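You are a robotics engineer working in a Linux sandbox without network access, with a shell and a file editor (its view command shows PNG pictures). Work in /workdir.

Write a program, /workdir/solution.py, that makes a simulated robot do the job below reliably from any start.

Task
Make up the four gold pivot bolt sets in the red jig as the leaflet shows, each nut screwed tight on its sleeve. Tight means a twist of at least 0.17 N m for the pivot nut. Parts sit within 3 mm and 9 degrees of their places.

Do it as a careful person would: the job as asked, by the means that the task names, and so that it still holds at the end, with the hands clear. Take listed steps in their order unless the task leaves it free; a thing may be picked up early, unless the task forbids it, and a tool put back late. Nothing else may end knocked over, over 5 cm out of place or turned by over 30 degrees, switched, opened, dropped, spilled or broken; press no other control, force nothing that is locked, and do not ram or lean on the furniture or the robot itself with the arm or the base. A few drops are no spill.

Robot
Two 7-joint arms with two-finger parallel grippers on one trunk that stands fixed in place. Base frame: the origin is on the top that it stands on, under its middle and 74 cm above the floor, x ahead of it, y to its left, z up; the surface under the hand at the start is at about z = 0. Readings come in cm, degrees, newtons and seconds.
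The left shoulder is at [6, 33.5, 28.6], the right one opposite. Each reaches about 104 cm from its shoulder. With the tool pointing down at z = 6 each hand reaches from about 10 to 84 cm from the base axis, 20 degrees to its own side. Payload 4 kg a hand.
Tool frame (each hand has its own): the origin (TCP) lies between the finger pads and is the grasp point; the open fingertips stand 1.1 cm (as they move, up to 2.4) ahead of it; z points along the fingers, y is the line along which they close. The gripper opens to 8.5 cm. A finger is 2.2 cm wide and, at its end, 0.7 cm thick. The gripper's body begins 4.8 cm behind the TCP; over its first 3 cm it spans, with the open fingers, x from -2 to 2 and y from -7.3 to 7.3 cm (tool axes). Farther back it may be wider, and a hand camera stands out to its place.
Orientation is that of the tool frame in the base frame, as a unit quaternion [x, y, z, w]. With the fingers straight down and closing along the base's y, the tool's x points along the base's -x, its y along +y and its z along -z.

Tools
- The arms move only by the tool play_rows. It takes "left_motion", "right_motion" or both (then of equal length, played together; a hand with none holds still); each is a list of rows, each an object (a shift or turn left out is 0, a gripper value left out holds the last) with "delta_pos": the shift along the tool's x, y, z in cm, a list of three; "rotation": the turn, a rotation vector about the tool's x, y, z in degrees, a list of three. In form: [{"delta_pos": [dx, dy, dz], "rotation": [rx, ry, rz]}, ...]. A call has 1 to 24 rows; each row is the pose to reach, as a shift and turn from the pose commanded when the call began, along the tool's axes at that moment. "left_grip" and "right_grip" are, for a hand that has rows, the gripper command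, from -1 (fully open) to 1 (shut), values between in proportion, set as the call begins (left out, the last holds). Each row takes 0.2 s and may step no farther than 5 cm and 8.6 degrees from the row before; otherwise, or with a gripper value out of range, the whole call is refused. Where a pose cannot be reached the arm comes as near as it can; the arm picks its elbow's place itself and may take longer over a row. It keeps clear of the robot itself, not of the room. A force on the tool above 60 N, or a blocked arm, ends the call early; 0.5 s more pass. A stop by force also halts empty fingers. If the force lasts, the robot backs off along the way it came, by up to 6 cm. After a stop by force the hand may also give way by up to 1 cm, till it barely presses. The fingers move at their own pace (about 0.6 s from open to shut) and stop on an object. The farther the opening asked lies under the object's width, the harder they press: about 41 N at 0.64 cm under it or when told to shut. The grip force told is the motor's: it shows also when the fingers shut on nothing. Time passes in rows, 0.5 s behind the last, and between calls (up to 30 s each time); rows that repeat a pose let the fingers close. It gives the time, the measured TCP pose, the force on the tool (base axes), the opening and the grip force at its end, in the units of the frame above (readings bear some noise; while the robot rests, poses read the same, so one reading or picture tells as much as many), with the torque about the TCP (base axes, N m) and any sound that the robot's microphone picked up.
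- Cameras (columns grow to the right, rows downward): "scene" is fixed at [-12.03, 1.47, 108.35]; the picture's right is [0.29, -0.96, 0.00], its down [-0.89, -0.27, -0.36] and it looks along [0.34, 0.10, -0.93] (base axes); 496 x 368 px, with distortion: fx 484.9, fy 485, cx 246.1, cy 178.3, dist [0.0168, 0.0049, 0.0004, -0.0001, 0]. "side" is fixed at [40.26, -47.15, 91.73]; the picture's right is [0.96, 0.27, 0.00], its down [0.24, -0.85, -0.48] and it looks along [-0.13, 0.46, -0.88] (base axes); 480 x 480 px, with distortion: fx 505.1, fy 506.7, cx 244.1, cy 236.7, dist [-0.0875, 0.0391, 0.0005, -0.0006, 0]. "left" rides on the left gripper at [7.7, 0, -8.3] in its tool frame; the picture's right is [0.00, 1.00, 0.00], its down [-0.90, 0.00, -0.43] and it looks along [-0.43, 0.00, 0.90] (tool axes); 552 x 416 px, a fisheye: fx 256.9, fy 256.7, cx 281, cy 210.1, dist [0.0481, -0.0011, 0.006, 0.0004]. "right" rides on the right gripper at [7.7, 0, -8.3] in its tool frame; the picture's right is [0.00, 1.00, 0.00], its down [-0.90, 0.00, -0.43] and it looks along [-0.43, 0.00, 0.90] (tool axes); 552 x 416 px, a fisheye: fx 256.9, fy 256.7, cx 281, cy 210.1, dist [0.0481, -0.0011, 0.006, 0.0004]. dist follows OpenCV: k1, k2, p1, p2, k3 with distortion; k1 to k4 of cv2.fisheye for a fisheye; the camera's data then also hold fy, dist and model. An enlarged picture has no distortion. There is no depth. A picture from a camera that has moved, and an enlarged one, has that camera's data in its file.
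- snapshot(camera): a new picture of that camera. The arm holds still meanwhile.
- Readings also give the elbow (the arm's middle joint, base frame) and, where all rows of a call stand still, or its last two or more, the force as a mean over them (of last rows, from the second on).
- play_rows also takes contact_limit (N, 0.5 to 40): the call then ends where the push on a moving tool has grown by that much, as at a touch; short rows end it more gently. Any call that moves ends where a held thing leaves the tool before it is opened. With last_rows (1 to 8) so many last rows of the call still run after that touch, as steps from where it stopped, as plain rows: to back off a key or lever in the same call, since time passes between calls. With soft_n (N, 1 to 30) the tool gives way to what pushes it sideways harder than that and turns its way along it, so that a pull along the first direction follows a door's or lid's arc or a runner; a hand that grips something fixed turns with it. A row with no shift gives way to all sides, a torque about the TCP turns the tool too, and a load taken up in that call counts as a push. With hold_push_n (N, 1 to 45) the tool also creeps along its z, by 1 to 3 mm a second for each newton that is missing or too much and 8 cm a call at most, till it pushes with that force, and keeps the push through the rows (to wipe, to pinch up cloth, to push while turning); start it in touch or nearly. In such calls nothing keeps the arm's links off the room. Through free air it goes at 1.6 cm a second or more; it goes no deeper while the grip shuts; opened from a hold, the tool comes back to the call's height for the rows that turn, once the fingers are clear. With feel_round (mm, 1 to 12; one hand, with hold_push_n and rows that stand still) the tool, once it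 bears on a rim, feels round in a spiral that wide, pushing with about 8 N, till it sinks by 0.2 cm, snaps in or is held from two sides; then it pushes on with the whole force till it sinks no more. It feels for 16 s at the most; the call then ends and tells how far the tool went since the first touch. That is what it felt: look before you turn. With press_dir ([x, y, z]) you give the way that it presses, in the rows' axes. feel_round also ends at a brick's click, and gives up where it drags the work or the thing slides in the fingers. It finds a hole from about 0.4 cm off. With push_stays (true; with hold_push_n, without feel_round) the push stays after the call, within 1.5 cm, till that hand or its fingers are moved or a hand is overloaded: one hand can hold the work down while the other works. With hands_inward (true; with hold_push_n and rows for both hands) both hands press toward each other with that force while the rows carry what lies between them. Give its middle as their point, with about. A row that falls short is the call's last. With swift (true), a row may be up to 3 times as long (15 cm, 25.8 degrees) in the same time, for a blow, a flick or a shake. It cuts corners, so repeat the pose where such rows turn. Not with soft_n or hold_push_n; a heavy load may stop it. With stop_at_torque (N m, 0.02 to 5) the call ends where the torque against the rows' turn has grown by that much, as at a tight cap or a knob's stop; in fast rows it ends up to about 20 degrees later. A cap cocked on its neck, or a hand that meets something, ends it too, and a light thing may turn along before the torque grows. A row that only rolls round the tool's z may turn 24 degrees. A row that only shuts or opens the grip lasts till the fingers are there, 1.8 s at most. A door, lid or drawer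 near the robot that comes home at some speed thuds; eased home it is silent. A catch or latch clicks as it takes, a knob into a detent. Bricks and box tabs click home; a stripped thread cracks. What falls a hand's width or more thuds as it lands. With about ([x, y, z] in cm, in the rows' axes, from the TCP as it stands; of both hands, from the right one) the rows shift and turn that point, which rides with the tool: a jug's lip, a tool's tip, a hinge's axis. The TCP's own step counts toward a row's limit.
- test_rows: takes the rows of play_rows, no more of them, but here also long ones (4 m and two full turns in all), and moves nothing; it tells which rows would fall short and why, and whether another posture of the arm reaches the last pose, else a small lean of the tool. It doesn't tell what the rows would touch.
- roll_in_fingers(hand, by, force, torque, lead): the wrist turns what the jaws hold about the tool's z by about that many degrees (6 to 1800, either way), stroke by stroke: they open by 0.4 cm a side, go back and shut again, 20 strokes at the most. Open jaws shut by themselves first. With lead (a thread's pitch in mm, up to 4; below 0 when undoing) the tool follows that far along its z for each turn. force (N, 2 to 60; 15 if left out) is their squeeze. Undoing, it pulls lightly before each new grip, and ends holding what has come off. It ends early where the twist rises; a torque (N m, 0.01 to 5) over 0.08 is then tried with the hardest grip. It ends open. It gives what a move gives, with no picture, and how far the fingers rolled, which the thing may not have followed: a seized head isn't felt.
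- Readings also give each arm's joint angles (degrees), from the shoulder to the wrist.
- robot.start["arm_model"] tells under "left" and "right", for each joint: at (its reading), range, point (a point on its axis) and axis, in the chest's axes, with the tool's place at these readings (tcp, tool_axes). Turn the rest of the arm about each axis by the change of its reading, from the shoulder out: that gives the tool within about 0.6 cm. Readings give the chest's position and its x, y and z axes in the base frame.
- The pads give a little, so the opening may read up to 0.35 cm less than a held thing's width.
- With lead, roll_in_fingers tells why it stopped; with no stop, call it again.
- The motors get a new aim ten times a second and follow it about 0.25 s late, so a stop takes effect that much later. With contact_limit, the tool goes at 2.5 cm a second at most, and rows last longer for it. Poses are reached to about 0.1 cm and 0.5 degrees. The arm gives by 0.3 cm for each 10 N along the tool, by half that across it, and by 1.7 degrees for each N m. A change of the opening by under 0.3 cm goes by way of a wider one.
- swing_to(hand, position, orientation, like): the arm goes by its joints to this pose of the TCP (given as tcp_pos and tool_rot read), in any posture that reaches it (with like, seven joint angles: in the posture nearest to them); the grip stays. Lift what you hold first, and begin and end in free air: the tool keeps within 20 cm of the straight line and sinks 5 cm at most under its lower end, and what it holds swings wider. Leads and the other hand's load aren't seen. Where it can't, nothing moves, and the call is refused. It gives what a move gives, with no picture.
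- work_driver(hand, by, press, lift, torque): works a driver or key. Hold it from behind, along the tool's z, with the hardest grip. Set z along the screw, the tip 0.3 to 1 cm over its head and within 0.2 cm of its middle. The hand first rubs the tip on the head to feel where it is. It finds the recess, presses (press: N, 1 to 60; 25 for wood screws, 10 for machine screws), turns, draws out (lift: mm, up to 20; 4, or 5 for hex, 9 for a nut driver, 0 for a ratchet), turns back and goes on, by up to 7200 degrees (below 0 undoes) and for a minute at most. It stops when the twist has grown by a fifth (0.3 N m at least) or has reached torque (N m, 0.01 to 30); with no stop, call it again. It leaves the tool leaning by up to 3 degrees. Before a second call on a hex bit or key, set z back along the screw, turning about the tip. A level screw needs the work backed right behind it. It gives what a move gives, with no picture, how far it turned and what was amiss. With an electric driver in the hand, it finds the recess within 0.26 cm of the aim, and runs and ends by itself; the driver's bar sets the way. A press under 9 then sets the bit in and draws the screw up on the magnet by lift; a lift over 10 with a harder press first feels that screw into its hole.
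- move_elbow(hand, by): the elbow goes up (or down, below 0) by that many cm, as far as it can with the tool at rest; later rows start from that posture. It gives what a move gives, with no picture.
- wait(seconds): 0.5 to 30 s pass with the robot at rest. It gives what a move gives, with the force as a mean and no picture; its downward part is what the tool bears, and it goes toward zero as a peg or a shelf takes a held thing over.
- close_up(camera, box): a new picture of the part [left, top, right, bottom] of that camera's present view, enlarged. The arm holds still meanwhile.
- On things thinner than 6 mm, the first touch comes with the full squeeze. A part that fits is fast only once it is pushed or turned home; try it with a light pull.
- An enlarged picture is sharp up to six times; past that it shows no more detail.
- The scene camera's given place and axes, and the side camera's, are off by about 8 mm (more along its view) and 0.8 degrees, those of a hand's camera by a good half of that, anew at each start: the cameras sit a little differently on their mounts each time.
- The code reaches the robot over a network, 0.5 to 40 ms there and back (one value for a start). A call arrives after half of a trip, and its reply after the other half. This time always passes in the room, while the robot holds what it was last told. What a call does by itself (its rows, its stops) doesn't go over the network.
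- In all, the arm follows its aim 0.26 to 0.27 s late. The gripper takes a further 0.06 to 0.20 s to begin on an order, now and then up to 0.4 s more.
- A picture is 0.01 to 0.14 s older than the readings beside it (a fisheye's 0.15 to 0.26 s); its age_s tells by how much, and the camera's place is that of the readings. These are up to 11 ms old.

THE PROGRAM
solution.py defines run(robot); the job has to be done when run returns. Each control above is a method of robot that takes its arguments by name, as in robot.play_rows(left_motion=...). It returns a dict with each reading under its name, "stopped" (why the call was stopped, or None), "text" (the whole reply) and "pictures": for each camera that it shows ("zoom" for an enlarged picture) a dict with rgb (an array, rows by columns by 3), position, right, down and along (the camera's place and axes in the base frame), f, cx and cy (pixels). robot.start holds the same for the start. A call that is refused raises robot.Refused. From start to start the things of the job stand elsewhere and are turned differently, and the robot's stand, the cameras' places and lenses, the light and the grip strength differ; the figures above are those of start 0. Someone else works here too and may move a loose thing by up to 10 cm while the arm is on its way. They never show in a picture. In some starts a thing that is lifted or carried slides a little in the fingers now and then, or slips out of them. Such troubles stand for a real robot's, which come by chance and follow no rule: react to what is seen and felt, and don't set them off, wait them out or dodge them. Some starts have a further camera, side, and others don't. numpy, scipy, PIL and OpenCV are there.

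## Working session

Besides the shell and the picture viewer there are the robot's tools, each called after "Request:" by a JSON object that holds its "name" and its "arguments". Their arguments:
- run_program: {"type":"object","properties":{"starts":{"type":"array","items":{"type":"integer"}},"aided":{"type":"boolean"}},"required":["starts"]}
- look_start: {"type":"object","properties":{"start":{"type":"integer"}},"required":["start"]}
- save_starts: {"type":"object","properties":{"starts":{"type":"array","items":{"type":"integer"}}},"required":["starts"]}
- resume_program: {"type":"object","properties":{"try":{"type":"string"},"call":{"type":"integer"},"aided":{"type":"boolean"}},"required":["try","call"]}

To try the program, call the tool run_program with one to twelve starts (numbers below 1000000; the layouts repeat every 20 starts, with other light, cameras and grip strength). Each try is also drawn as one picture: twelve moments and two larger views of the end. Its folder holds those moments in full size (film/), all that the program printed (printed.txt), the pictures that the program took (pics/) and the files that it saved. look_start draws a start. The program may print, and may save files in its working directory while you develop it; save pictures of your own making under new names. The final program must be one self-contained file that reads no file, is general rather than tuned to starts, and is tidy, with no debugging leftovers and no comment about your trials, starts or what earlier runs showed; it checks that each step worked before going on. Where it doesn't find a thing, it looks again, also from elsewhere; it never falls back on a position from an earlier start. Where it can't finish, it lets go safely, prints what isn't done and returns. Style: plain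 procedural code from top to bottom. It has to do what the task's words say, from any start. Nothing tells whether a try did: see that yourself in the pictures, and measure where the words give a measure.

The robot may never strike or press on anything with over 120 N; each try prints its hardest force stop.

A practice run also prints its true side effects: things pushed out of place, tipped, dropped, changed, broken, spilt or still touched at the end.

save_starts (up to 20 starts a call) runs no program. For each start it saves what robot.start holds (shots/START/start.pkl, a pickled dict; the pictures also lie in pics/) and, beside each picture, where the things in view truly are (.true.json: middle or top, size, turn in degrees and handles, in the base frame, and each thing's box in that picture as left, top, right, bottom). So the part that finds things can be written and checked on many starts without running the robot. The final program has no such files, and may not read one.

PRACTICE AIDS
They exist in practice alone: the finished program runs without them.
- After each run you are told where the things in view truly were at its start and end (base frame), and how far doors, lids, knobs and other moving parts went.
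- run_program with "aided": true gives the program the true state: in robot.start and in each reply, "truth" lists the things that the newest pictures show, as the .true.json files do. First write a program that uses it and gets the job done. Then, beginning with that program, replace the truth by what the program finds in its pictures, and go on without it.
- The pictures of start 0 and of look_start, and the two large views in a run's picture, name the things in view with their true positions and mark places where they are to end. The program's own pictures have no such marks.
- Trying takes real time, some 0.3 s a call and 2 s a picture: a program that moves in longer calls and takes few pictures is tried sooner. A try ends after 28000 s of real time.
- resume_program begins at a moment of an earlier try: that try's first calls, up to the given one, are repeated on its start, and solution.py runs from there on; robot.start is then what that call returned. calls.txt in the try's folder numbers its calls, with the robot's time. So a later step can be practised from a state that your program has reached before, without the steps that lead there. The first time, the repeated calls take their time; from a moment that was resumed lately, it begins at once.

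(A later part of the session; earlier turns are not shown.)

View /workdir/tmp/a.png

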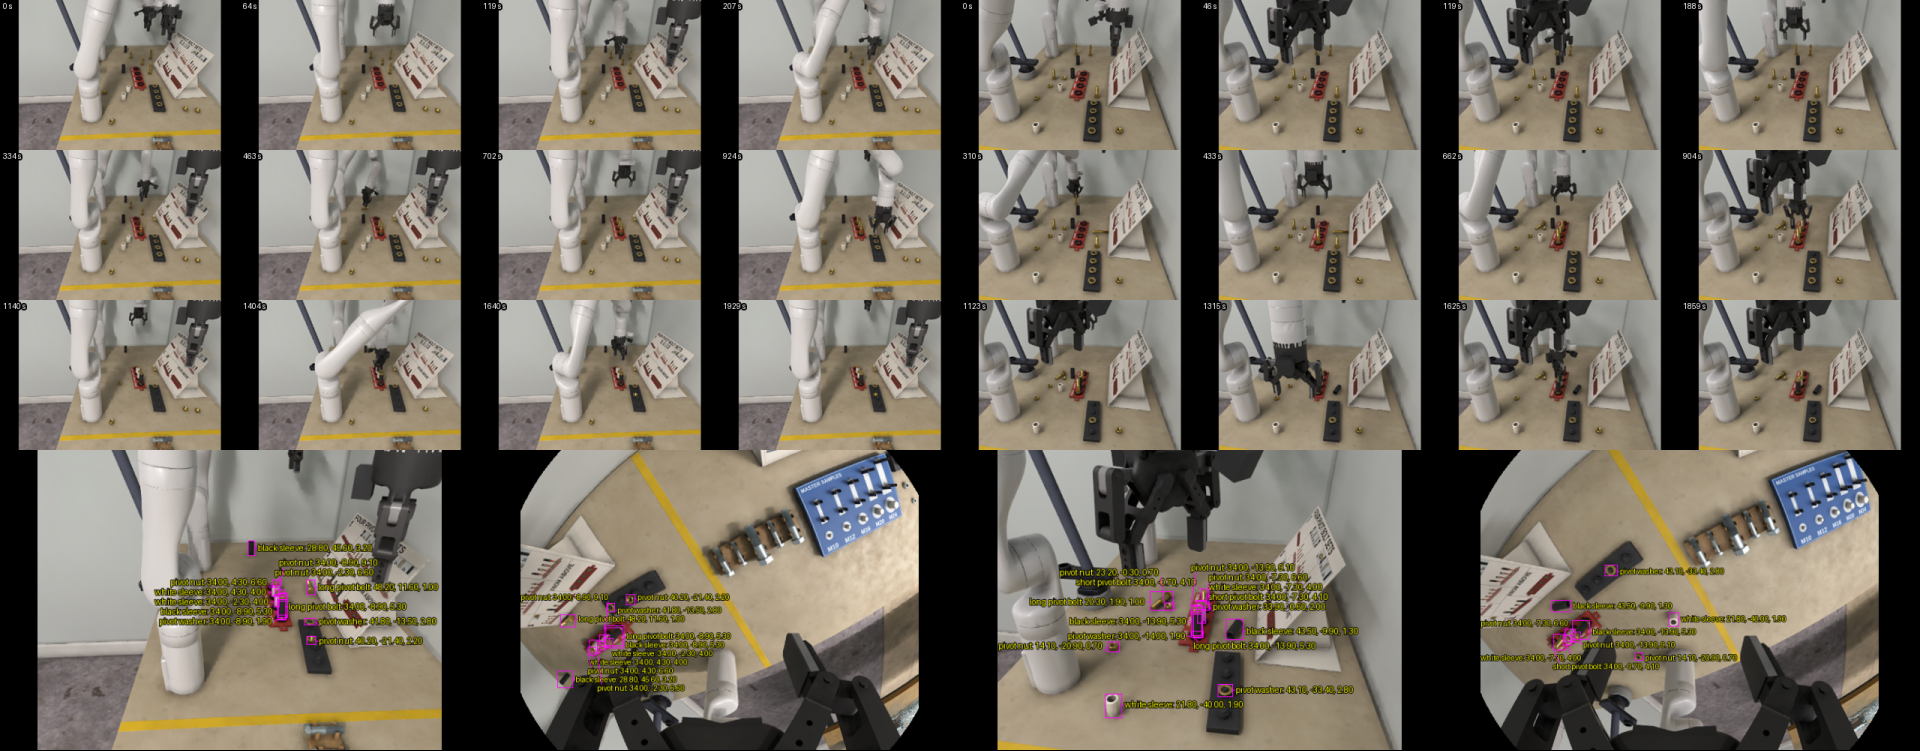

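```bash
cd /workdir && ls && ls dev dev/src tmp && wc -l dev/src/*.py
```

```text
__pycache__
dev
pics
runs
shots
solution.py
start0
tmp
dev:
ba.py
base.py
build
e1.py
e2.py
e3.py
e4.py
e5.py
ed.py
ev
jigfit.py
lg
lib.py
mont.py
show
src
src_v1
wrap.py

dev/src:
10_head.py
20_geom.py
30_arm.py
40_cam.py
45_see.py
50_room.py
55_parts.py
57_fit.py
60_plan.py
65_travel.py
70_steps.py

tmp:
a.png
all.py
b.png
cache_009_start20.pkl
cache_009_start22.pkl
cache_009_start25.pkl
cache_009_start36.pkl
cache_010_start21.pkl
cache_010_start23.pkl
cache_010_start24.pkl
cache_010_start26.pkl
cache_010_start27.pkl
cache_010_start28.pkl
cal0.npy
cal0b.npy
cl.py
f.py
falls.py
holds.py
job008_start16.pkl
job008_start18.pkl
job008_start5.pkl
job008_start9.pkl
room.py
scenes0.png
scenes1.png
sv.py
t1.py
t10.py
t11.py
t12.py
t2.py
t3.py
t4.py
t5.py
t6.py
t7.py
t8.py
t9.py
truth.py
   67 dev/src/10_head.py
   66 dev/src/20_geom.py
   96 dev/src/30_arm.py
   69 dev/src/40_cam.py
  184 dev/src/45_see.py
   98 dev/src/50_room.py
  178 dev/src/55_parts.py
   60 dev/src/57_fit.py
  196 dev/src/60_plan.py
  125 dev/src/65_travel.py
  301 dev/src/70_steps.py
 1440 total
```

```bash
cd /workdir && cat dev/src/10_head.py dev/src/20_geom.py dev/src/30_arm.py dev/src/40_cam.py dev/src/45_see.py
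```

```text
"""Make up the four pivot bolt sets in the red jig: bolts, washers, sleeves, then nuts.

Lengths are in cm and angles in degrees. A pose is a 4 x 4 matrix in the base frame.
A stance is a pose of a tool given as x, y, z, yaw and lean.
A posture is an arm's seven joint angles, counted the same way for both arms.
A part's own frame has its origin in the middle of its foot and its z along its axis.
"""
from types import SimpleNamespace

import cv2
import numpy as np
from scipy import ndimage
from scipy.optimize import least_squares
from scipy.spatial.transform import Rotation

# The robot.
HANDS = ("left", "right")
SHOULDER = {"left": np.array([6, 33.0, 28.6]), "right": np.array([6, -33.0, 28.6])}
UPPER_ARM, FOREARM, WRIST_TO_TCP = 42.1, 31.4, 31.0
JOINT_SIGNS = {"left": np.array([-1, 1, 1, 1, 1, 1, 1]), "right": np.array([1, 1, -1, 1, -1, 1, -1])}
FULL_OPENING = 8.5
FINGERTIP, PINCH_DEPTH, FINGER_HALF_WIDTH = 2.35, 1.7, 1.1  # The first two lie ahead of the TCP.
SPARE_OPENING = 1.5  # The fingers come to a part and leave it this much wider than it.
CAMERA_IN_TOOL = np.array([[0, -0.9025, -0.4307, 7.7], [1, 0, 0, 0], [0, -0.4307, 0.9025, -8.3], [0, 0, 0, 1]])
FINGER_ROW = 236  # The fingers show below this row of a hand camera's picture.

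# The jig, in its own frame: y runs along the pockets, x away from the labels.
POCKET_PITCH = 6.6
PLATE_TOP, COLLAR_TOP = 0.8, 1.73
PLATE_X, PLATE_HALF_LENGTH = (-4.22, 2.97), 13.2
COLLAR_FLATS, POCKET_FLATS = 3.68, 2.54

# The parts. The fingers take a part at its pinch height, where it has its width; radius is that of its widest place.
KINDS = {
    "long bolt": SimpleNamespace(colour="gold", height=9.0, pinch=6.3, width=1.6, radius=1.39),
    "short bolt": SimpleNamespace(colour="gold", height=6.5, pinch=4.0, width=1.6, radius=1.39),
    "washer": SimpleNamespace(colour="gold", height=0.3, pinch=0.25, width=3.0, radius=1.5),
    "black sleeve": SimpleNamespace(colour="dark", height=6.4, pinch=4.0, width=2.6, radius=1.3),
    "white sleeve": SimpleNamespace(colour="white", height=3.9, pinch=1.9, width=2.6, radius=1.3),
    "nut": SimpleNamespace(colour="gold", height=1.3, pinch=0.85, width=2.4, radius=1.39),
}
HEX_FLATS, HEAD_HEIGHT = 2.4, 1.0
PEG_SHOULDER = 2.6  # The washers wait at this height on their rack.
THREAD_PITCH = 0.2
FREE_THREAD = 1.15  # A nut set on a bolt's tip runs down at least this far before it meets the sleeve.
STROKE = 180  # The wrist turns a nut by this much before it takes a new grip.
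TIGHTENING_TORQUE = 0.26  # N m

# The leaflet's steps, each with the part for every pocket.
STEPS = (
    ("long bolt", "short bolt", "short bolt", "long bolt"),
    ("washer",) * 4,
    ("black sleeve", "white sleeve", "white sleeve", "black sleeve"),
    ("nut",) * 4,
)
LEAFLET_WIDTH, LEAFLET_HEIGHT, LEAFLET_LEAN, LEAFLET_DEPTH = 42.5, 31.0, 30.0, 19.5

GOOD_FIT = 0.62  # A part counts as seen where its outline fits this well.
CLEAR_HEIGHT = 11.6  # Whatever is above this passes over every part.
MOST_LEAN = 62
PARK = {"left": (43, 32, 40, 180, 0), "right": (38, -52, 40, 150, 0)}


class Setback(Exception):
    """A step did not come out as it should."""


# ---------------------------------------------------------------- geometry

def shift(x, y, z=0.0):
    pose = np.eye(4)
    pose[:3, 3] = x, y, z
    return pose


def spin(x, y, z):
    """The pose for a rotation vector."""
    pose = np.eye(4)
    pose[:3, :3] = cv2.Rodrigues(np.radians([x, y, z]))[0]
    return pose


def nudge(six):
    """The pose for three shifts and a rotation vector."""
    return shift(*six[:3]) @ spin(*six[3:])


def about(point, motion):
    """The same motion with its centre at a point."""
    return shift(*point) @ motion @ shift(*-point)


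def difference(start, end):
    """The nudge that leads from one pose to another, in the first one's axes."""
    step = np.linalg.inv(start) @ end
    return np.r_[step[:3, 3], Rotation.from_matrix(step[:3, :3]).as_rotvec(degrees=True)]


def apply(pose, points):
    return np.asarray(points, float) @ pose[:3, :3].T + pose[:3, 3]


def wrap(angle, period=360.0):
    return (angle + period / 2) % period - period / 2


def bearing(vector):
    return np.degrees(np.arctan2(vector[1], vector[0]))


def tool_pose(stance):
    """The tool pointing down, its camera behind it as seen along yaw; lean tips the fingers along yaw."""
    return shift(*stance[:3]) @ spin(0, 0, stance[3]) @ spin(0, 180 - stance[4], 0)


def at_height(stance, z):
    return np.r_[stance[:2], z, stance[3:]]


def yaw_and_lean(pose):
    return wrap(bearing(pose[:3, 1]) - 90), np.degrees(np.arctan2(-pose[2, 0], -pose[2, 2]))


def ring(radius, z, corners=36):
    angles = np.arange(corners) * 2 * np.pi / corners
    return np.c_[radius * np.cos(angles), radius * np.sin(angles), np.full(corners, z)]


def hexagon(flats, z):
    """A hexagon with two corners on the x axis."""
    return ring(flats / np.sqrt(3), z, 6)


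# ---------------------------------------------------------------- moving the arms

def posture(hand, stance):
    """The posture, with the elbow up, that puts a tool in a stance."""
    tool = tool_pose(stance)
    wrist = apply(tool, [0, 0, -WRIST_TO_TCP]) - SHOULDER[hand]
    span = np.linalg.norm(wrist)
    elbow = np.arccos(np.clip((span ** 2 - UPPER_ARM ** 2 - FOREARM ** 2) / (2 * UPPER_ARM * FOREARM), -1, 1))
    shoulder = np.arccos(wrist[2] / span) - np.arctan2(FOREARM * np.sin(elbow), UPPER_ARM + FOREARM * np.cos(elbow))
    rest = (spin(0, 0, bearing(wrist)) @ spin(0, np.degrees(shoulder + elbow), 0)).T @ tool
    return np.array([bearing(wrist), np.degrees(shoulder), 0, np.degrees(elbow),
                     bearing(rest[:, 2]), np.degrees(np.arccos(min(rest[2, 2], 1))), -bearing(rest[2])])


def tool_in(hand, angles):
    """The tool's pose in a posture."""
    pose = shift(*SHOULDER[hand])
    for twist, bend, length in zip(angles[0::2], angles[1::2], (UPPER_ARM, FOREARM, WRIST_TO_TCP)):
        pose = pose @ spin(0, 0, twist) @ spin(0, bend, 0) @ shift(0, 0, length)
    return pose @ spin(0, 0, angles[6] + 180)


def joint_margin(angles):
    """By how much a posture stays within the ranges in which the arm moves easily."""
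    return min(angles[1] - 4, angles[3] - 15, 144 - angles[3], 75 - abs(angles[4]), 115 - angles[5],
               160 - abs(angles[6]))


def present_posture(job, hand):
    return JOINT_SIGNS[hand] * job.readings[hand + "_joint angles"]


def present_stance(job, hand):
    return np.r_[job.aim[hand][:3, 3], yaw_and_lean(job.aim[hand])]


def measured(job, hand):
    pose = shift(*job.readings[hand + "_tcp_pos"])
    pose[:3, :3] = Rotation.from_quat(job.readings[hand + "_tool_rot"]).as_matrix()
    return pose


def opening(job, hand):
    return job.readings[hand + "_gripper_width"]


def rows_for(job, hand, poses):
    """The argument of play_rows that leads a hand through some poses."""
    steps = np.array([difference(job.aim[hand], pose) for pose in poses])
    steps[:, 5] = np.unwrap(steps[:, 5], period=360)
    return {hand + "_motion": [{"delta_pos": step[:3], "rotation": step[3:]} for step in steps.round(4).tolist()]}


def follow(job, hand, poses, **options):
    """Go through closely spaced poses, keeping track of the commanded pose. Returns why the arm was stopped."""
    for first in range(0, len(poses), 24):
        batch = poses[first:first + 24]
        reply = job.robot.play_rows(**rows_for(job, hand, batch), **options)
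        job.readings.update(reply)
        error = difference(batch[-1], measured(job, hand))
        astray = reply["stopped"] or np.abs(error[:3]).max() > 0.4 or np.abs(error[3:]).max() > 2
        job.aim[hand] = batch[-1] @ nudge(error if astray else 0.4 * error)
        if reply["stopped"]:
            return reply["stopped"]
    return None


def line(start, end, step):
    """Closely spaced poses along the straight way between two stances."""
    way = np.subtract(end, start)
    way[3] = wrap(way[3])
    count = int(max(np.linalg.norm(way[:3]) / step, np.linalg.norm(way[3:]) / 7.5)) + 1
    return [tool_pose(start + way * k / count) for k in range(1, count + 1)]


def move(job, hand, stance, step=2.0, settle=0, **options):
    """Go straight to a stance and rest there for some rows. Returns why the arm was stopped."""
    return follow(job, hand, line(present_stance(job, hand), stance, step) + [tool_pose(stance)] * settle, **options)


def swing(job, hand, angles):
    """Go to a posture by the joints."""
    pose = tool_in(hand, angles)
    reply = job.robot.swing_to(hand=hand, position=pose[:3, 3].tolist(), like=(JOINT_SIGNS[hand] * angles).tolist(),
                               orientation=Rotation.from_matrix(pose[:3, :3]).as_quat().tolist())
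    job.readings.update(reply)
    job.aim[hand] = pose
    if reply["stopped"] or np.linalg.norm(measured(job, hand)[:3, 3] - pose[:3, 3]) > 1:
        job.aim[hand] = measured(job, hand)
        raise Setback(f"the {hand} hand was stopped on its way")


def set_grip(job, hand, width):
    follow(job, hand, [job.aim[hand]], **{hand + "_grip": float(np.clip(1 - 2 * width / FULL_OPENING, -1, 1))})


# ---------------------------------------------------------------- pictures

def as_view(job, hand, picture):
    """A picture with its camera's pose as told and as corrected for the mount."""
    told = shift(*picture["position"])
    told[:3, :3] = np.array([picture["right"], picture["down"], picture["along"]]).T
    return SimpleNamespace(hand=hand, rgb=np.asarray(picture["rgb"], np.float32), told=told,
                           pose=told @ nudge(job.mount[hand]),
                           focal=np.array([picture["f"], picture.get("fy", picture["f"])]),
                           centre=np.array([picture["cx"], picture["cy"]]),
                           fisheye=picture["dist"] if picture.get("model") == "fisheye" else None)


def fisheye_radius(view, angle):
    return angle * np.polyval([*view.fisheye[::-1], 1], angle ** 2)


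def project(view, points, pose=None):
    """The pixels of points in the base frame."""
    pose = view.pose if pose is None else pose
    local = (np.asarray(points, float) - pose[:3, 3]) @ pose[:3, :3]
    across, depth = local[..., :2], local[..., 2:]
    if view.fisheye is None:
        return across / np.maximum(depth, 0.1) * view.focal + view.centre
    radius = np.linalg.norm(across, axis=-1, keepdims=True) + 1e-9
    return across / radius * fisheye_radius(view, np.arctan2(radius, depth)) * view.focal + view.centre


def on_level(view, pixels, z):
    """Where the rays through these pixels meet the height z."""
    across = (np.asarray(pixels, float) - view.centre) / view.focal
    if view.fisheye is not None:
        radius = np.linalg.norm(across, axis=-1, keepdims=True) + 1e-9
        angles = np.linspace(0, 1.5, 300)
        across = across / radius * np.tan(np.interp(radius, fisheye_radius(view, angles), angles))
    rays = across @ view.pose[:3, :2].T + view.pose[:3, 2]
    return view.pose[:3, 3] + rays * (z - view.pose[2, 3]) / np.minimum(rays[..., 2:], -0.01)


def in_sight(view, points):
    """Whether all these points lie well within a picture and clear of the fingers."""
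    pixels = project(view, points)
    if view.fisheye is None:
        return bool(np.all((pixels > 4) & (pixels < np.array(view.rgb.shape[1::-1]) - 5)))
    return bool(np.all((pixels[..., 1] > 1) & (pixels[..., 1] < FINGER_ROW - 1)
                       & (np.linalg.norm(pixels - view.centre, axis=-1) < 1.09 * view.focal[0])))


def scale(view, pose):
    """About how many pixels a centimetre takes up at a pose."""
    return view.focal[0] / np.linalg.norm(pose[:3, 3] - view.pose[:3, 3])


def snapshot(job, hand):
    return as_view(job, hand, job.robot.snapshot(camera=hand)["pictures"][hand])


def close_up(job, hand, points, margin):
    """An enlarged view of some points and of what lies within margin of them."""
    lens = job.lens[hand]
    camera = measured(job, hand) @ CAMERA_IN_TOOL @ nudge(job.mount[hand])
    pixels = np.vstack([project(lens, point + ring(margin, 0, 4) @ camera[:3, :3].T, camera) for point in points])
    half = float(np.clip(np.ptp(pixels, axis=0).max() / 2, 46, 150))
    middle = (pixels.min(axis=0) + pixels.max(axis=0)) / 2
    u, v = np.clip(middle, half, np.array(lens.rgb.shape[1::-1]) - half).tolist()
    reply = job.robot.close_up(camera=hand, box=[u - half, v - half, u + half, v + half])
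    return as_view(job, hand, reply["pictures"]["zoom"])


def colours(view):
    """Masks of the colours in a wide picture, judged against the bare table in it."""
    rgb = cv2.GaussianBlur(view.rgb, (0, 0), 0.7)
    rows, columns = np.indices(rgb.shape[:2])
    pixels = np.dstack([columns, rows])
    ground = on_level(view, pixels, 0)
    seen = (rows < FINGER_ROW) & (np.linalg.norm(pixels - view.centre, axis=-1) < 1.1 * view.focal[0])
    table = np.median(rgb[seen & (np.abs(ground[..., 0] - 27) < 20) & (np.abs(ground[..., 1]) < 55)], axis=0)
    red, green, blue = np.log((rgb / table + 0.08) / 1.08).transpose(2, 0, 1)
    yellowness, brightness = (red + green) / 2 - blue, (red + green + blue) / 3
    gloss = np.where(np.abs(yellowness) < 0.09, yellowness, 0)
    yellowness -= cv2.medianBlur((gloss * 1000 + 100.5).astype(np.uint8), 61) / 1000 - 0.1
    masks = {"red": (red - green > 0.3) & (red - green > 2 * (green - blue))}
    masks["gold"] = (yellowness > 0.22) & (green - blue > 0.15) & ~masks["red"]
    masks["dark"] = (brightness < -0.65) & (yellowness < -0.04)
    masks["white"] = (brightness >= -0.65) & (yellowness < -0.06)
    masks["table"] = np.abs(yellowness - 0.04) < 0.1
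    return {"seen": seen, **{name: mask & seen for name, mask in masks.items()}}


def sample(image, pixels):
    pixels = pixels.astype(np.float32)
    return cv2.remap(image.astype(np.float32, copy=False), pixels[..., 0], pixels[..., 1], cv2.INTER_LINEAR)


def votes(views, colour, points):
    """In how many wide views each point of a grid shows a colour."""
    return sum(sample(view.masks[colour], project(view, points)) for view in views)


def grid(xs, ys, z):
    x, y = np.meshgrid(xs, ys, indexing="ij")
    return np.dstack([x, y, np.full(x.shape, z)])


def largest_patch(mask):
    labels, count = ndimage.label(mask)
    return labels == 1 + np.argmax(np.bincount(labels.ravel(), minlength=2)[1:])


# ---------------------------------------------------------------- outlines

def inside(pixels, polygon):
    """How far each pixel lies inside the hull of a polygon."""
    hull = cv2.convexHull(polygon.astype(np.float32))
    return np.array([cv2.pointPolygonTest(hull, (float(u), float(v)), True) for u, v in pixels])


def contour(view, pose, corners, spacing):
    """Points of a convex body that lie on its outline in a view, with their pixels and outward normals."""
    pixels = project(view, apply(pose, corners))
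    order = cv2.convexHull(pixels.astype(np.float32), returnPoints=False)[:, 0]
    after = np.roll(order, -1)
    sides = pixels[after] - pixels[order]
    lengths = np.linalg.norm(sides, axis=1) + 1e-9
    ends = np.cumsum(lengths)
    places = np.arange(spacing / 2, ends[-1], spacing)
    side = np.searchsorted(ends, places)
    share = (1 - (ends[side] - places) / lengths[side])[:, None]
    points = corners[order[side]] * (1 - share) + corners[after[side]] * share
    return points, project(view, apply(pose, points)), (sides / lengths[:, None])[side][:, ::-1] * [1, -1]


def outline(view, pose, shape, spacing=5.0):
    """The visible edge points of a shape, in its own frame, and the normals that point off it in the picture."""
    found = []
    for solid in shape.solids:
        points, pixels, normals = contour(view, pose, solid, spacing)
        shown = np.ones(len(points), bool)
        for other in shape.solids:
            if other is not solid:
                shown &= inside(pixels, project(view, apply(pose, other))) < 0
        found.append((points[shown], normals[shown]))
    for mouth, foot in shape.bores:
        for rim, other in ((mouth, foot), (foot, mouth)):
            points, pixels, normals = contour(view, pose, rim, spacing)
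            shown = inside(pixels, project(view, apply(pose, other))) > 0
            found.append((points[shown], -normals[shown]))
    for rim in shape.rims:
        found.append(contour(view, pose, rim, spacing)[::2])
    points, normals = (np.vstack(column) for column in zip(*found))
    pixels = project(view, apply(pose, points))
    shown = np.all((pixels > 6) & (pixels < np.array(view.rgb.shape[1::-1]) - 7), axis=1)
    return points[shown], normals[shown]


def slopes(image):
    """An image's derivatives along its columns and rows."""
    image = cv2.GaussianBlur(image.astype(np.float32), (0, 0), 1.2)
    return cv2.Sobel(image, -1, 1, 0, scale=0.125), cv2.Sobel(image, -1, 0, 1, scale=0.125)


def edge_strength(gradient, pixels, normals):
    """The change along each normal, at a row of pixels for each. With one channel only a rise counts."""
    du, dv = (np.atleast_3d(sample(image, pixels)) for image in gradient)
    change = du * normals[:, None, :1] + dv * normals[:, None, 1:]
    return np.maximum(change[..., 0], 0) if change.shape[2] == 1 else np.linalg.norm(change, axis=2)


def best_offset(gradient, pixels, normals, reach):
    """How well an outline can lie on edges when slid over the picture by up to reach pixels, and that slide."""
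    steps = np.arange(-reach, reach + 0.1, 2.0)
    offsets = grid(steps, steps, 0)[..., :2].reshape(-1, 2)
    scores = np.tanh(edge_strength(gradient, pixels[:, None] + offsets, normals) / 3).mean(axis=0)
    return scores.max(), offsets[scores.argmax()]


def nearest_edges(gradient, pixels, normals, reach):
    """The strongest edge within reach along each normal, and whether there is one."""
    offsets = np.arange(-reach, reach + 0.1, 0.2)
    profile = edge_strength(gradient, pixels[:, None] + normals[:, None] * offsets[:, None], normals)
    best = profile.argmax(axis=1)
    found = (profile.max(axis=1) > 1) & (best > 0) & (best < len(offsets) - 1)
    return pixels + normals * offsets[best, None], found


# ---------------------------------------------------------------- the jig and the cameras' mounts

def pocket(index):
    """A pocket's floor in the jig's frame."""
    return shift(0, (index - 1.5) * POCKET_PITCH, PLATE_TOP)


def jig_shape():
    depth = COLLAR_TOP - PLATE_TOP
    collar = np.vstack([hexagon(COLLAR_FLATS, 0), hexagon(COLLAR_FLATS, depth)])
    bore = hexagon(POCKET_FLATS, depth - 0.15), hexagon(POCKET_FLATS, 0)
    return SimpleNamespace(solids=[apply(pocket(k), collar) for k in range(4)],
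                           bores=[apply(pocket(k), bore) for k in range(4)], rims=[])


def find_jig(views):
    """The jig's rough pose, from the red patch on the table that the wide views agree on."""
    points = grid(np.arange(5, 65, 0.2), np.arange(-55, 55, 0.2), PLATE_TOP)
    red = votes(views, "red", points)
    patch = largest_patch(ndimage.binary_closing((red > 0.9) & (red > 0.55 * votes(views, "seen", points)),
                                                 iterations=3))
    plate = ndimage.binary_opening(ndimage.binary_fill_holes(patch), np.ones((17, 17)))
    if plate.sum() < 100:
        return None
    middle, size, angle = cv2.minAreaRect(points[plate][:, :2].astype(np.float32))
    if abs(max(size) - 2 * PLATE_HALF_LENGTH) > 3:
        return None
    return shift(*middle) @ spin(0, 0, wrap(angle + 90 * (size[0] > size[1]), 180)) @ shift(-np.mean(PLATE_X), 0)


def redness_slopes(view):
    return slopes((view.rgb[..., 0] - 1.13 * view.rgb[..., 1]) * 60 / view.rgb.mean())


def fit_jig(job, hand, views):
    """Fit the jig's pose and a camera's mount to the collars' edges. Returns whether the fit is good."""
    shape = jig_shape()
    views = [view for view in views if sum(in_sight(view, (job.jig @ pocket(k))[:3, 3]) for k in range(4)) >= 2]
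    gradients = [redness_slopes(view) for view in views]

    def jig_at(values):
        return job.jig @ shift(*values[:2]) @ spin(0, 0, values[2])

    def misfit(values, edges):
        jig, mount = jig_at(values), nudge(values[3:])
        errors = [((project(view, apply(jig, points), view.told @ mount) - pixels) * normals).sum(axis=1)
                  for view, points, pixels, normals in edges]
        return np.concatenate(errors + [values[3:]])

    values = np.r_[0, 0, 0, job.mount[hand]]
    for slide, reach in ((2.6, 4), (0.8, 3), (0, 3), (0, 2.5)):
        jig, edges, total = jig_at(values), [], 100
        for view, gradient in zip(views, gradients):
            view.pose = view.told @ nudge(values[3:])
            points, normals = outline(view, jig, shape, 0.25 * scale(view, jig))
            pixels = project(view, apply(jig, points))
            pixels += best_offset(gradient, pixels[::2], normals[::2], slide * scale(view, jig))[1]
            pixels, found = nearest_edges(gradient, pixels, normals, reach)
            edges.append((view, points[found], pixels[found], normals[found]))
            total += len(points)
        values = least_squares(misfit, values, args=(edges,), loss="soft_l1", f_scale=0.7).x
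    log("fit_jig", hand, values.round(3), (np.abs(misfit(values, edges)) < 1.5).sum() / total)  # DEV
    if (np.abs(misfit(values, edges)) < 1.5).sum() < 0.5 * total:
        return False
    job.jig, job.mount[hand] = jig_at(values), values[3:]
    return True
```

```bash
cd /workdir && cat dev/src/50_room.py dev/src/55_parts.py dev/src/57_fit.py
```

```text
# ---------------------------------------------------------------- what is in the way

def block(pose, half_sizes, rounding=0.0):
    """An obstacle: a box about a pose, widened all round its z by rounding. It can so be a cylinder too."""
    return SimpleNamespace(pose=pose, half_sizes=np.array(half_sizes, float), rounding=rounding)


def distance(obstacle, points):
    beyond = np.abs((points - obstacle.pose[:3, 3]) @ obstacle.pose[:3, :3]) - obstacle.half_sizes
    across = (np.linalg.norm(np.maximum(beyond[..., :2], 0), axis=-1) + np.minimum(beyond[..., :2].max(axis=-1), 0)
              - obstacle.rounding)
    along = beyond[..., 2]
    return np.hypot(np.maximum(across, 0), np.maximum(along, 0)) + np.minimum(np.maximum(across, along), 0)


def robot_blocks():
    """The arms' columns and shoulders, and the foot, bracket and pole of the head."""
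    columns = [block(shift(*SHOULDER[hand][:2], 12), (0, 0, 12), 5.0) for hand in HANDS]
    shoulders = [block(shift(*SHOULDER[hand]), (0, 0, 6), 6.3) for hand in HANDS]
    pole = block(shift(0, 0, 10) @ spin(0, -16, 0) @ shift(0, 0, 30), (0, 0, 30), 2.2)
    return columns + shoulders + [block(np.eye(4), (0, 0, 9), 5.2), block(shift(-2, 0, 10.3), (10.3, 3, 1.5)), pole]


def leaflet_blocks(jig, points, paper):
    """The leaning leaflet and its stand, from a mask of the paper on a grid in the jig's frame."""
    columns = np.flatnonzero(paper.any(axis=0))
    if len(columns) < 50:
        return []
    front = points[paper.argmax(axis=0)[columns], columns]
    front = front[front[:, 0] < np.median(front[:, 0]) + 2.5]
    dx, dy, x, y = cv2.fitLine(front[:, :2].astype(np.float32), cv2.DIST_L1, 0, 0.01, 0.001).ravel()
    middle = (front[0, 1] + front[-1, 1]) / 2
    foot = jig @ shift(x + (middle - y) * dx / dy, middle) @ spin(0, 0, wrap(bearing((dx, dy)) - 90, 180))
    sheet = foot @ spin(0, LEAFLET_LEAN, 0) @ shift(1, 0, LEAFLET_HEIGHT / 2)
    return [block(sheet, (1.2, LEAFLET_WIDTH / 2, LEAFLET_HEIGHT / 2)),
            block(foot @ shift(LEAFLET_DEPTH / 2, 0), (LEAFLET_DEPTH / 2, LEAFLET_WIDTH / 2, 0.6)),
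            block(foot @ shift(LEAFLET_DEPTH - 5, 0), (5, LEAFLET_WIDTH / 2 - 2, 16))]


def find_room(job, views):
    """Map the walls, the leaflet, the racks and the yellow tape from where the views show no bare table."""
    cell = 0.25
    points = grid(np.arange(-45, 55, cell), np.arange(-85, 75, cell), 0)
    places = apply(job.jig, points)
    seen = votes(views, "seen", places)
    share = {colour: votes(views, colour, places) / np.maximum(seen, 1) for colour in views[0].masks}
    bare = ndimage.binary_opening(share["table"] > 0.6, np.ones((9, 9)))
    back, left = points[bare.sum(axis=1) > 10 / cell, 0, 0].max(), points[0, bare.sum(axis=0) > 10 / cell, 1].max()
    job.walls = [block(job.jig @ shift(back + 50.3, 0), (50, 300, 300)),
                 block(job.jig @ shift(0, left + 50.3), (300, 50, 300))]
    covered = (seen > 0.9) & (points[..., 0] < back - 1) & (points[..., 1] < left - 1) & (places[..., 0] > 13)

    paper = ndimage.binary_closing(covered & (share["white"] > 0.5) & (share["table"] < 0.3), iterations=4)
    paper = largest_patch(ndimage.binary_opening(ndimage.binary_fill_holes(paper), np.ones((33, 33))))
    job.leaflet = leaflet_blocks(job.jig, points, paper)

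    tape = places[largest_patch(share["gold"] > 0.7)][:, :2].astype(np.float32)
    long_enough = len(tape) > 0 and np.ptp(tape, axis=0).max() > 15
    job.tape = cv2.fitLine(tape, cv2.DIST_HUBER, 0, 0.01, 0.001).reshape(2, 2) if long_enough else None

    things = covered & (share["table"] < 0.5) & ~ndimage.binary_dilation(paper, iterations=4)
    things &= off_tape(job, places) > 1.7
    things = ndimage.binary_fill_holes(ndimage.binary_closing(things, iterations=2))
    depth = ndimage.distance_transform_edt(things) * cell
    for known in job.leaflet + jig_blocks(job):
        depth[distance(known, places) < 1] = 0
    labels, count = ndimage.label(depth > 2)
    depth[(labels == 0) | (np.bincount(labels.ravel())[labels] < 8 / cell ** 2)] = 0
    log("racks", [(places[labels == k].mean(axis=0).round(), share["gold"][labels == k].mean().round(2)) for k in np.unique(labels[depth > 0])])  # DEV
    job.racks = []
    while depth.max() > 0:
        middle, radius = places.reshape(-1, 3)[depth.argmax()], depth.max()
        reach = np.linalg.norm(places - middle, axis=-1) / radius
        height = 28 if radius > 4 and share["white"][reach < 0.9].mean() > 0.6 else 5.5
        if share["gold"][labels == labels.ravel()[depth.argmax()]].mean() > 0.22:
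            height = 1.4
        job.racks.append(block(shift(*middle), (0, 0, height), radius))
        depth[reach < 0.8] = 0
    log("room", back, left, [b.pose[:2, 3].round(1) for b in job.leaflet[1:2]])  # DEV


def off_tape(job, places):
    """How far places on the table lie from the middle of the tape."""
    if job.tape is None:
        return np.full(places.shape[:-1], np.inf)
    (dx, dy), origin = job.tape
    return np.abs((places[..., :2] - origin) @ [dy, -dx])


def jig_blocks(job):
    if job.jig is None:
        return []
    plate = block(job.jig @ shift(np.mean(PLATE_X), 0), (np.ptp(PLATE_X) / 2, PLATE_HALF_LENGTH, PLATE_TOP))
    ears = block(job.jig, (1.2, PLATE_HALF_LENGTH + 2.1, PLATE_TOP + 0.3))
    collars = [block(job.jig @ pocket(k), (0, 0, COLLAR_TOP - PLATE_TOP), 2.1) for k in range(4)]
    return [plate, ears] + collars


# ---------------------------------------------------------------- finding the parts

def part_shape(kind):
    """A part as convex solids, see-through bores and further rims on its top."""
    height, radius = KINDS[kind].height, KINDS[kind].width / 2
    if "bolt" in kind:
        head = np.vstack([hexagon(HEX_FLATS, 0.1), hexagon(HEX_FLATS, HEAD_HEIGHT), ring(1.15, 0)])
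        shank = np.vstack([ring(radius, HEAD_HEIGHT), ring(radius, height - 0.13), ring(radius - 0.13, height)])
        return SimpleNamespace(solids=[head, shank], bores=[], rims=[ring(radius - 0.13, height)])
    if kind == "nut":
        body = np.vstack([hexagon(HEX_FLATS, 0.12), hexagon(HEX_FLATS, height - 0.12), ring(1.15, 0),
                          ring(1.15, height)])
        return SimpleNamespace(solids=[body], bores=[(ring(0.7, height - 0.13), ring(0.7, 0.13))], rims=[])
    body = np.vstack([ring(radius, 0.02), ring(radius, height - 0.02)])
    if kind == "washer":
        return SimpleNamespace(solids=[body], bores=[(ring(0.85, height), ring(0.85, 0))], rims=[])
    return SimpleNamespace(solids=[body], bores=[], rims=[ring(0.87, height - 0.1)])


def new_part(kind, pose, score=1.0):
    return SimpleNamespace(kind=kind, shape=part_shape(kind), pose=pose, score=score)


def ends_of(part):
    return apply(part.pose, [[0, 0, 0], [0, 0, KINDS[part.kind].height]])


def middle_of(part):
    return apply(part.pose, [0, 0, KINDS[part.kind].height / 2])


def is_upright(part):
    return part.pose[2, 2] > 0.99


def part_blocks(part):
    kind = KINDS[part.kind]
    body = block(part.pose @ shift(0, 0, kind.height / 2), (0, 0, kind.height / 2), kind.width / 2)
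    foot = min(kind.height, 1.2) / 2
    return [body, block(part.pose @ shift(0, 0, foot), (0, 0, foot), kind.radius)]


def resting_poses(kind, heading):
    """The ways a part can rest about the origin: standing, or fallen with its length along heading."""
    if kind == "washer":
        return [shift(0, 0, PEG_SHOULDER), np.eye(4)]
    height = KINDS[kind].height
    droop = np.degrees(0.4 / (height - HEAD_HEIGHT)) if "bolt" in kind else 0
    fallen = shift(-height / 2, 0, 1.25) @ spin(0, 90 + droop, 0) @ spin(0, 0, 30)
    turns = (0, 180) if "bolt" in kind else (0, 45, 90, 135)
    return [np.eye(4)] + [spin(0, 0, heading + turn) @ fallen for turn in turns]


def silhouette(view, part):
    """A part's mask in a window of a wide view, and that window; None where it is not wholly in sight."""
    solids = [apply(part.pose, solid) for solid in part.shape.solids]
    if not in_sight(view, np.vstack(solids)):
        return None
    solids = [project(view, solid) for solid in solids]
    low = np.maximum(np.vstack(solids).min(axis=0) - 7, 0).astype(int)
    high = np.minimum(np.vstack(solids).max(axis=0) + 8, view.rgb.shape[1::-1]).astype(int)
    mask = np.zeros((high - low)[::-1], np.uint8)
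    for pixels in solids:
        cv2.fillConvexPoly(mask, cv2.convexHull(((pixels - low) * 16).astype(np.int32)), 1, shift=4)
    return mask > 0, np.s_[low[1]:high[1], low[0]:high[0]]


def likeness(view, part):
    """How well a part's silhouette matches a patch of its colour that no other part explains, from 0 to 1."""
    drawn = silhouette(view, part)
    if drawn is None:
        return None
    mask, window = drawn
    patch = view.patches[KINDS[part.kind].colour][window]
    near = cv2.dilate(mask.astype(np.uint8), np.ones((11, 11))) > 0
    return (mask & patch).sum() / (mask | (patch & near)).sum()


def part_patches(job, view):
    """The masks of the parts' colours with holes filled and the tape taken out."""
    gold = view.masks["gold"].copy()
    pixels = np.argwhere(gold)[:, ::-1]
    places = on_level(view, pixels, 0)
    taped = off_tape(job, places) < 2.0
    if taped.any():
        along = np.outer([-6, -4.5, -3.2, 3.2, 4.5, 6], [*job.tape[0], 0])
        hues = np.diff(np.log(cv2.GaussianBlur(view.rgb, (0, 0), 0.7) + 15), axis=2)
        others = project(view, places[taped, None] + along)
        u, v = pixels[taped].T
        alike = np.abs(sample(hues, others) - hues[v, u][:, None]).max(axis=2) < 0.2
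        gold[v, u] = alike.sum(axis=1) < 2
    masks = {"gold": gold, "dark": view.masks["dark"], "white": view.masks["white"]}
    return {colour: ndimage.binary_opening(ndimage.binary_fill_holes(ndimage.binary_closing(mask)), iterations=2)
            for colour, mask in masks.items()}


def guesses(view):
    """Parts that might account for the coloured patches in one wide view."""
    found = []
    for colour, patches in view.patches.items():
        labels, count = ndimage.label(patches)
        for label in range(1, count + 1):
            pixels = np.argwhere(labels == label)[:, ::-1]
            places = on_level(view, pixels, 1.2)
            if len(pixels) < 30 or np.ptp(places, axis=0).max() > 22:
                continue
            heading = bearing(np.linalg.eigh(np.cov(places[:, :2].T))[1][:, 1])
            for kind in [kind for kind in KINDS if KINDS[kind].colour == colour]:
                shape = part_shape(kind)
                for pose in resting_poses(kind, heading):
                    part = SimpleNamespace(kind=kind, shape=shape, pose=pose)
                    if centre_on(view, part, pixels.mean(axis=0)) and (likeness(view, part) or 0) > 0.5:
                        found.append(part)
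    return found


def centre_on(view, part, pixel):
    """Slide a part over the table till its silhouette's centre is at a pixel."""
    level = middle_of(part)[2]
    target = on_level(view, pixel, level)
    part.pose = shift(*(target - middle_of(part))) @ part.pose
    drawn = silhouette(view, part)
    if drawn is None:
        return False
    mask, (rows, columns) = drawn
    centre = np.argwhere(mask).mean(axis=0)[::-1] + [columns.start, rows.start]
    part.pose = shift(*(target - on_level(view, centre, level))) @ part.pose
    return True


def may_rest_there(job, part):
    foot = middle_of(part) * [1, 1, 0]
    if any(distance(obstacle, foot) < 0.3 for obstacle in job.walls + job.leaflet + robot_blocks()) or foot[0] < -8:
        return False
    if any(np.hypot(*(fitted.pose[:2, 3] - foot[:2])) < 2 for stack in job.stacks for fitted in stack):
        return False
    if KINDS[part.kind].colour != "gold" and distance(jig_blocks(job)[0], foot) < 0:
        return False
    return any(distance(rack, foot) < -1 for rack in job.racks) == (part.pose[2, 3] > 2)


def find_parts(job, views):
    """The loose parts that several wide views agree on, the surest first."""
    def agreement(part):
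        scores = sorted((s for s in (likeness(view, part) for view in views) if s is not None), reverse=True)
        fallen = not is_upright(part) or (part.kind == "washer" and part.pose[2, 3] < 1)
        return np.mean((scores + [0.45, 0.45, 0.45])[:3]) - 0.06 * fallen

    def explain(part):
        for view in views:
            drawn = silhouette(view, part)
            if drawn is not None:
                for patches in view.patches.values():
                    patches[drawn[1]] &= ~ndimage.binary_dilation(drawn[0])

    for view in views:
        view.patches = part_patches(job, view)
    for stack in job.stacks:
        for part in stack:
            explain(part)
    waiting = [part for view in views for part in guesses(view) if may_rest_there(job, part)]
    for part in waiting:
        part.score = agreement(part)
    parts = []
    while waiting:
        best = max(waiting, key=lambda part: part.score)
        if best.score < 0.5:
            break
        score = agreement(best)
        if score < best.score - 0.01:
            best.score = score
            continue
        parts.append(best)
        explain(best)
        waiting = [part for part in waiting if min(distance(b, middle_of(part)) for b in part_blocks(best)) > 0.5]
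    return parts


# ---------------------------------------------------------------- a close look at one part

def fit_part(view, guesses, leeway, axes=np.eye(4), covers=()):
    """Fit the likeliest of some guesses at a part to the edges in a close view. Returns it with a score up to 1.

    Leeway is how far off it may be: three shifts and three turns along the axes given, and a turn about its own axis.
    Covers are the corners of convex bodies that stand in front of it.
    """
    gradient = slopes(view.rgb * 110 / view.rgb.mean())
    leeway, size = np.array(leeway) + 1e-6, scale(view, shift(*middle_of(guesses[0])))

    def pose_at(part, values):
        frame = shift(*(middle_of(part) - axes[:3, 3])) @ axes
        return frame @ nudge(values[:6]) @ np.linalg.inv(frame) @ part.pose @ spin(0, 0, values[6])

    def edges_at(part, values):
        points, normals = outline(view, pose_at(part, values), part.shape, 0.1 * size)
        pixels = project(view, apply(pose_at(part, values), points))
        shown = np.all([inside(pixels, project(view, cover)) < -2 for cover in covers] + [pixels[:, 0] > 0], axis=0)
        return points[shown], pixels[shown], normals[shown]

    def misfit(shares, part, points, pixels, normals):
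        errors = ((project(view, apply(pose_at(part, shares * leeway), points)) - pixels) * normals).sum(axis=1)
        return np.r_[errors / (0.02 * size), 3 * shares]

    values = np.zeros(7)
    for slide, step in ((leeway[:3].max() + 0.1, 15), (0.1, 4)):
        laid = []
        for part in guesses:
            for turn in np.arange(-(leeway[6] // step), leeway[6] // step + 1) * step:
                points, pixels, normals = edges_at(part, np.r_[values[:6], turn])
                if len(points) >= 20:
                    score, offset = best_offset(gradient, pixels, normals, slide * size)
                    laid.append((score, turn, (part, points, pixels + offset, normals)))
        if not laid:
            return new_part(guesses[0].kind, guesses[0].pose, 0.0)
        score, values[6], edges = max(laid, key=lambda entry: entry[0])
        values, guesses = least_squares(misfit, values / leeway, args=edges).x * leeway, edges[:1]
    part = guesses[0]
    for reach in (0.1, 0.07, 0.05):
        points, pixels, normals = edges_at(part, values)
        if len(points) < 20:
            return new_part(part.kind, part.pose, 0.0)
        pixels, found = nearest_edges(gradient, pixels, normals, max(reach * size, 2.5))
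        edges = part, points[found], pixels[found], normals[found]
        values = least_squares(misfit, values / leeway, args=edges, loss="soft_l1").x * leeway
    share = (np.abs(misfit(values / leeway, *edges)[:-7]) < 2).sum() / len(points)
    _drawn(view, edges_at(part, values)[1], found, f"{part.kind} {share:.2f} {score:.2f}")  # DEV
    log("  fit", part.kind, values.round(2), f"share {share:.2f} score {score:.2f}")  # DEV
    _versus_truth(part.kind, pose_at(part, values))  # DEV
    return new_part(part.kind, pose_at(part, values), (share + score) / 2)


def finger_corners(tool, width):
    """The corners of each finger's last link in the base frame."""
    corners = [[x, width / 2 + y, z] for x in (-FINGER_HALF_WIDTH, FINGER_HALF_WIDTH) for y in (0, 1.4)
               for z in (FINGERTIP, -3)]
    return [apply(tool, np.array(corners) * [1, side, 1]) for side in (-1, 1)]
```

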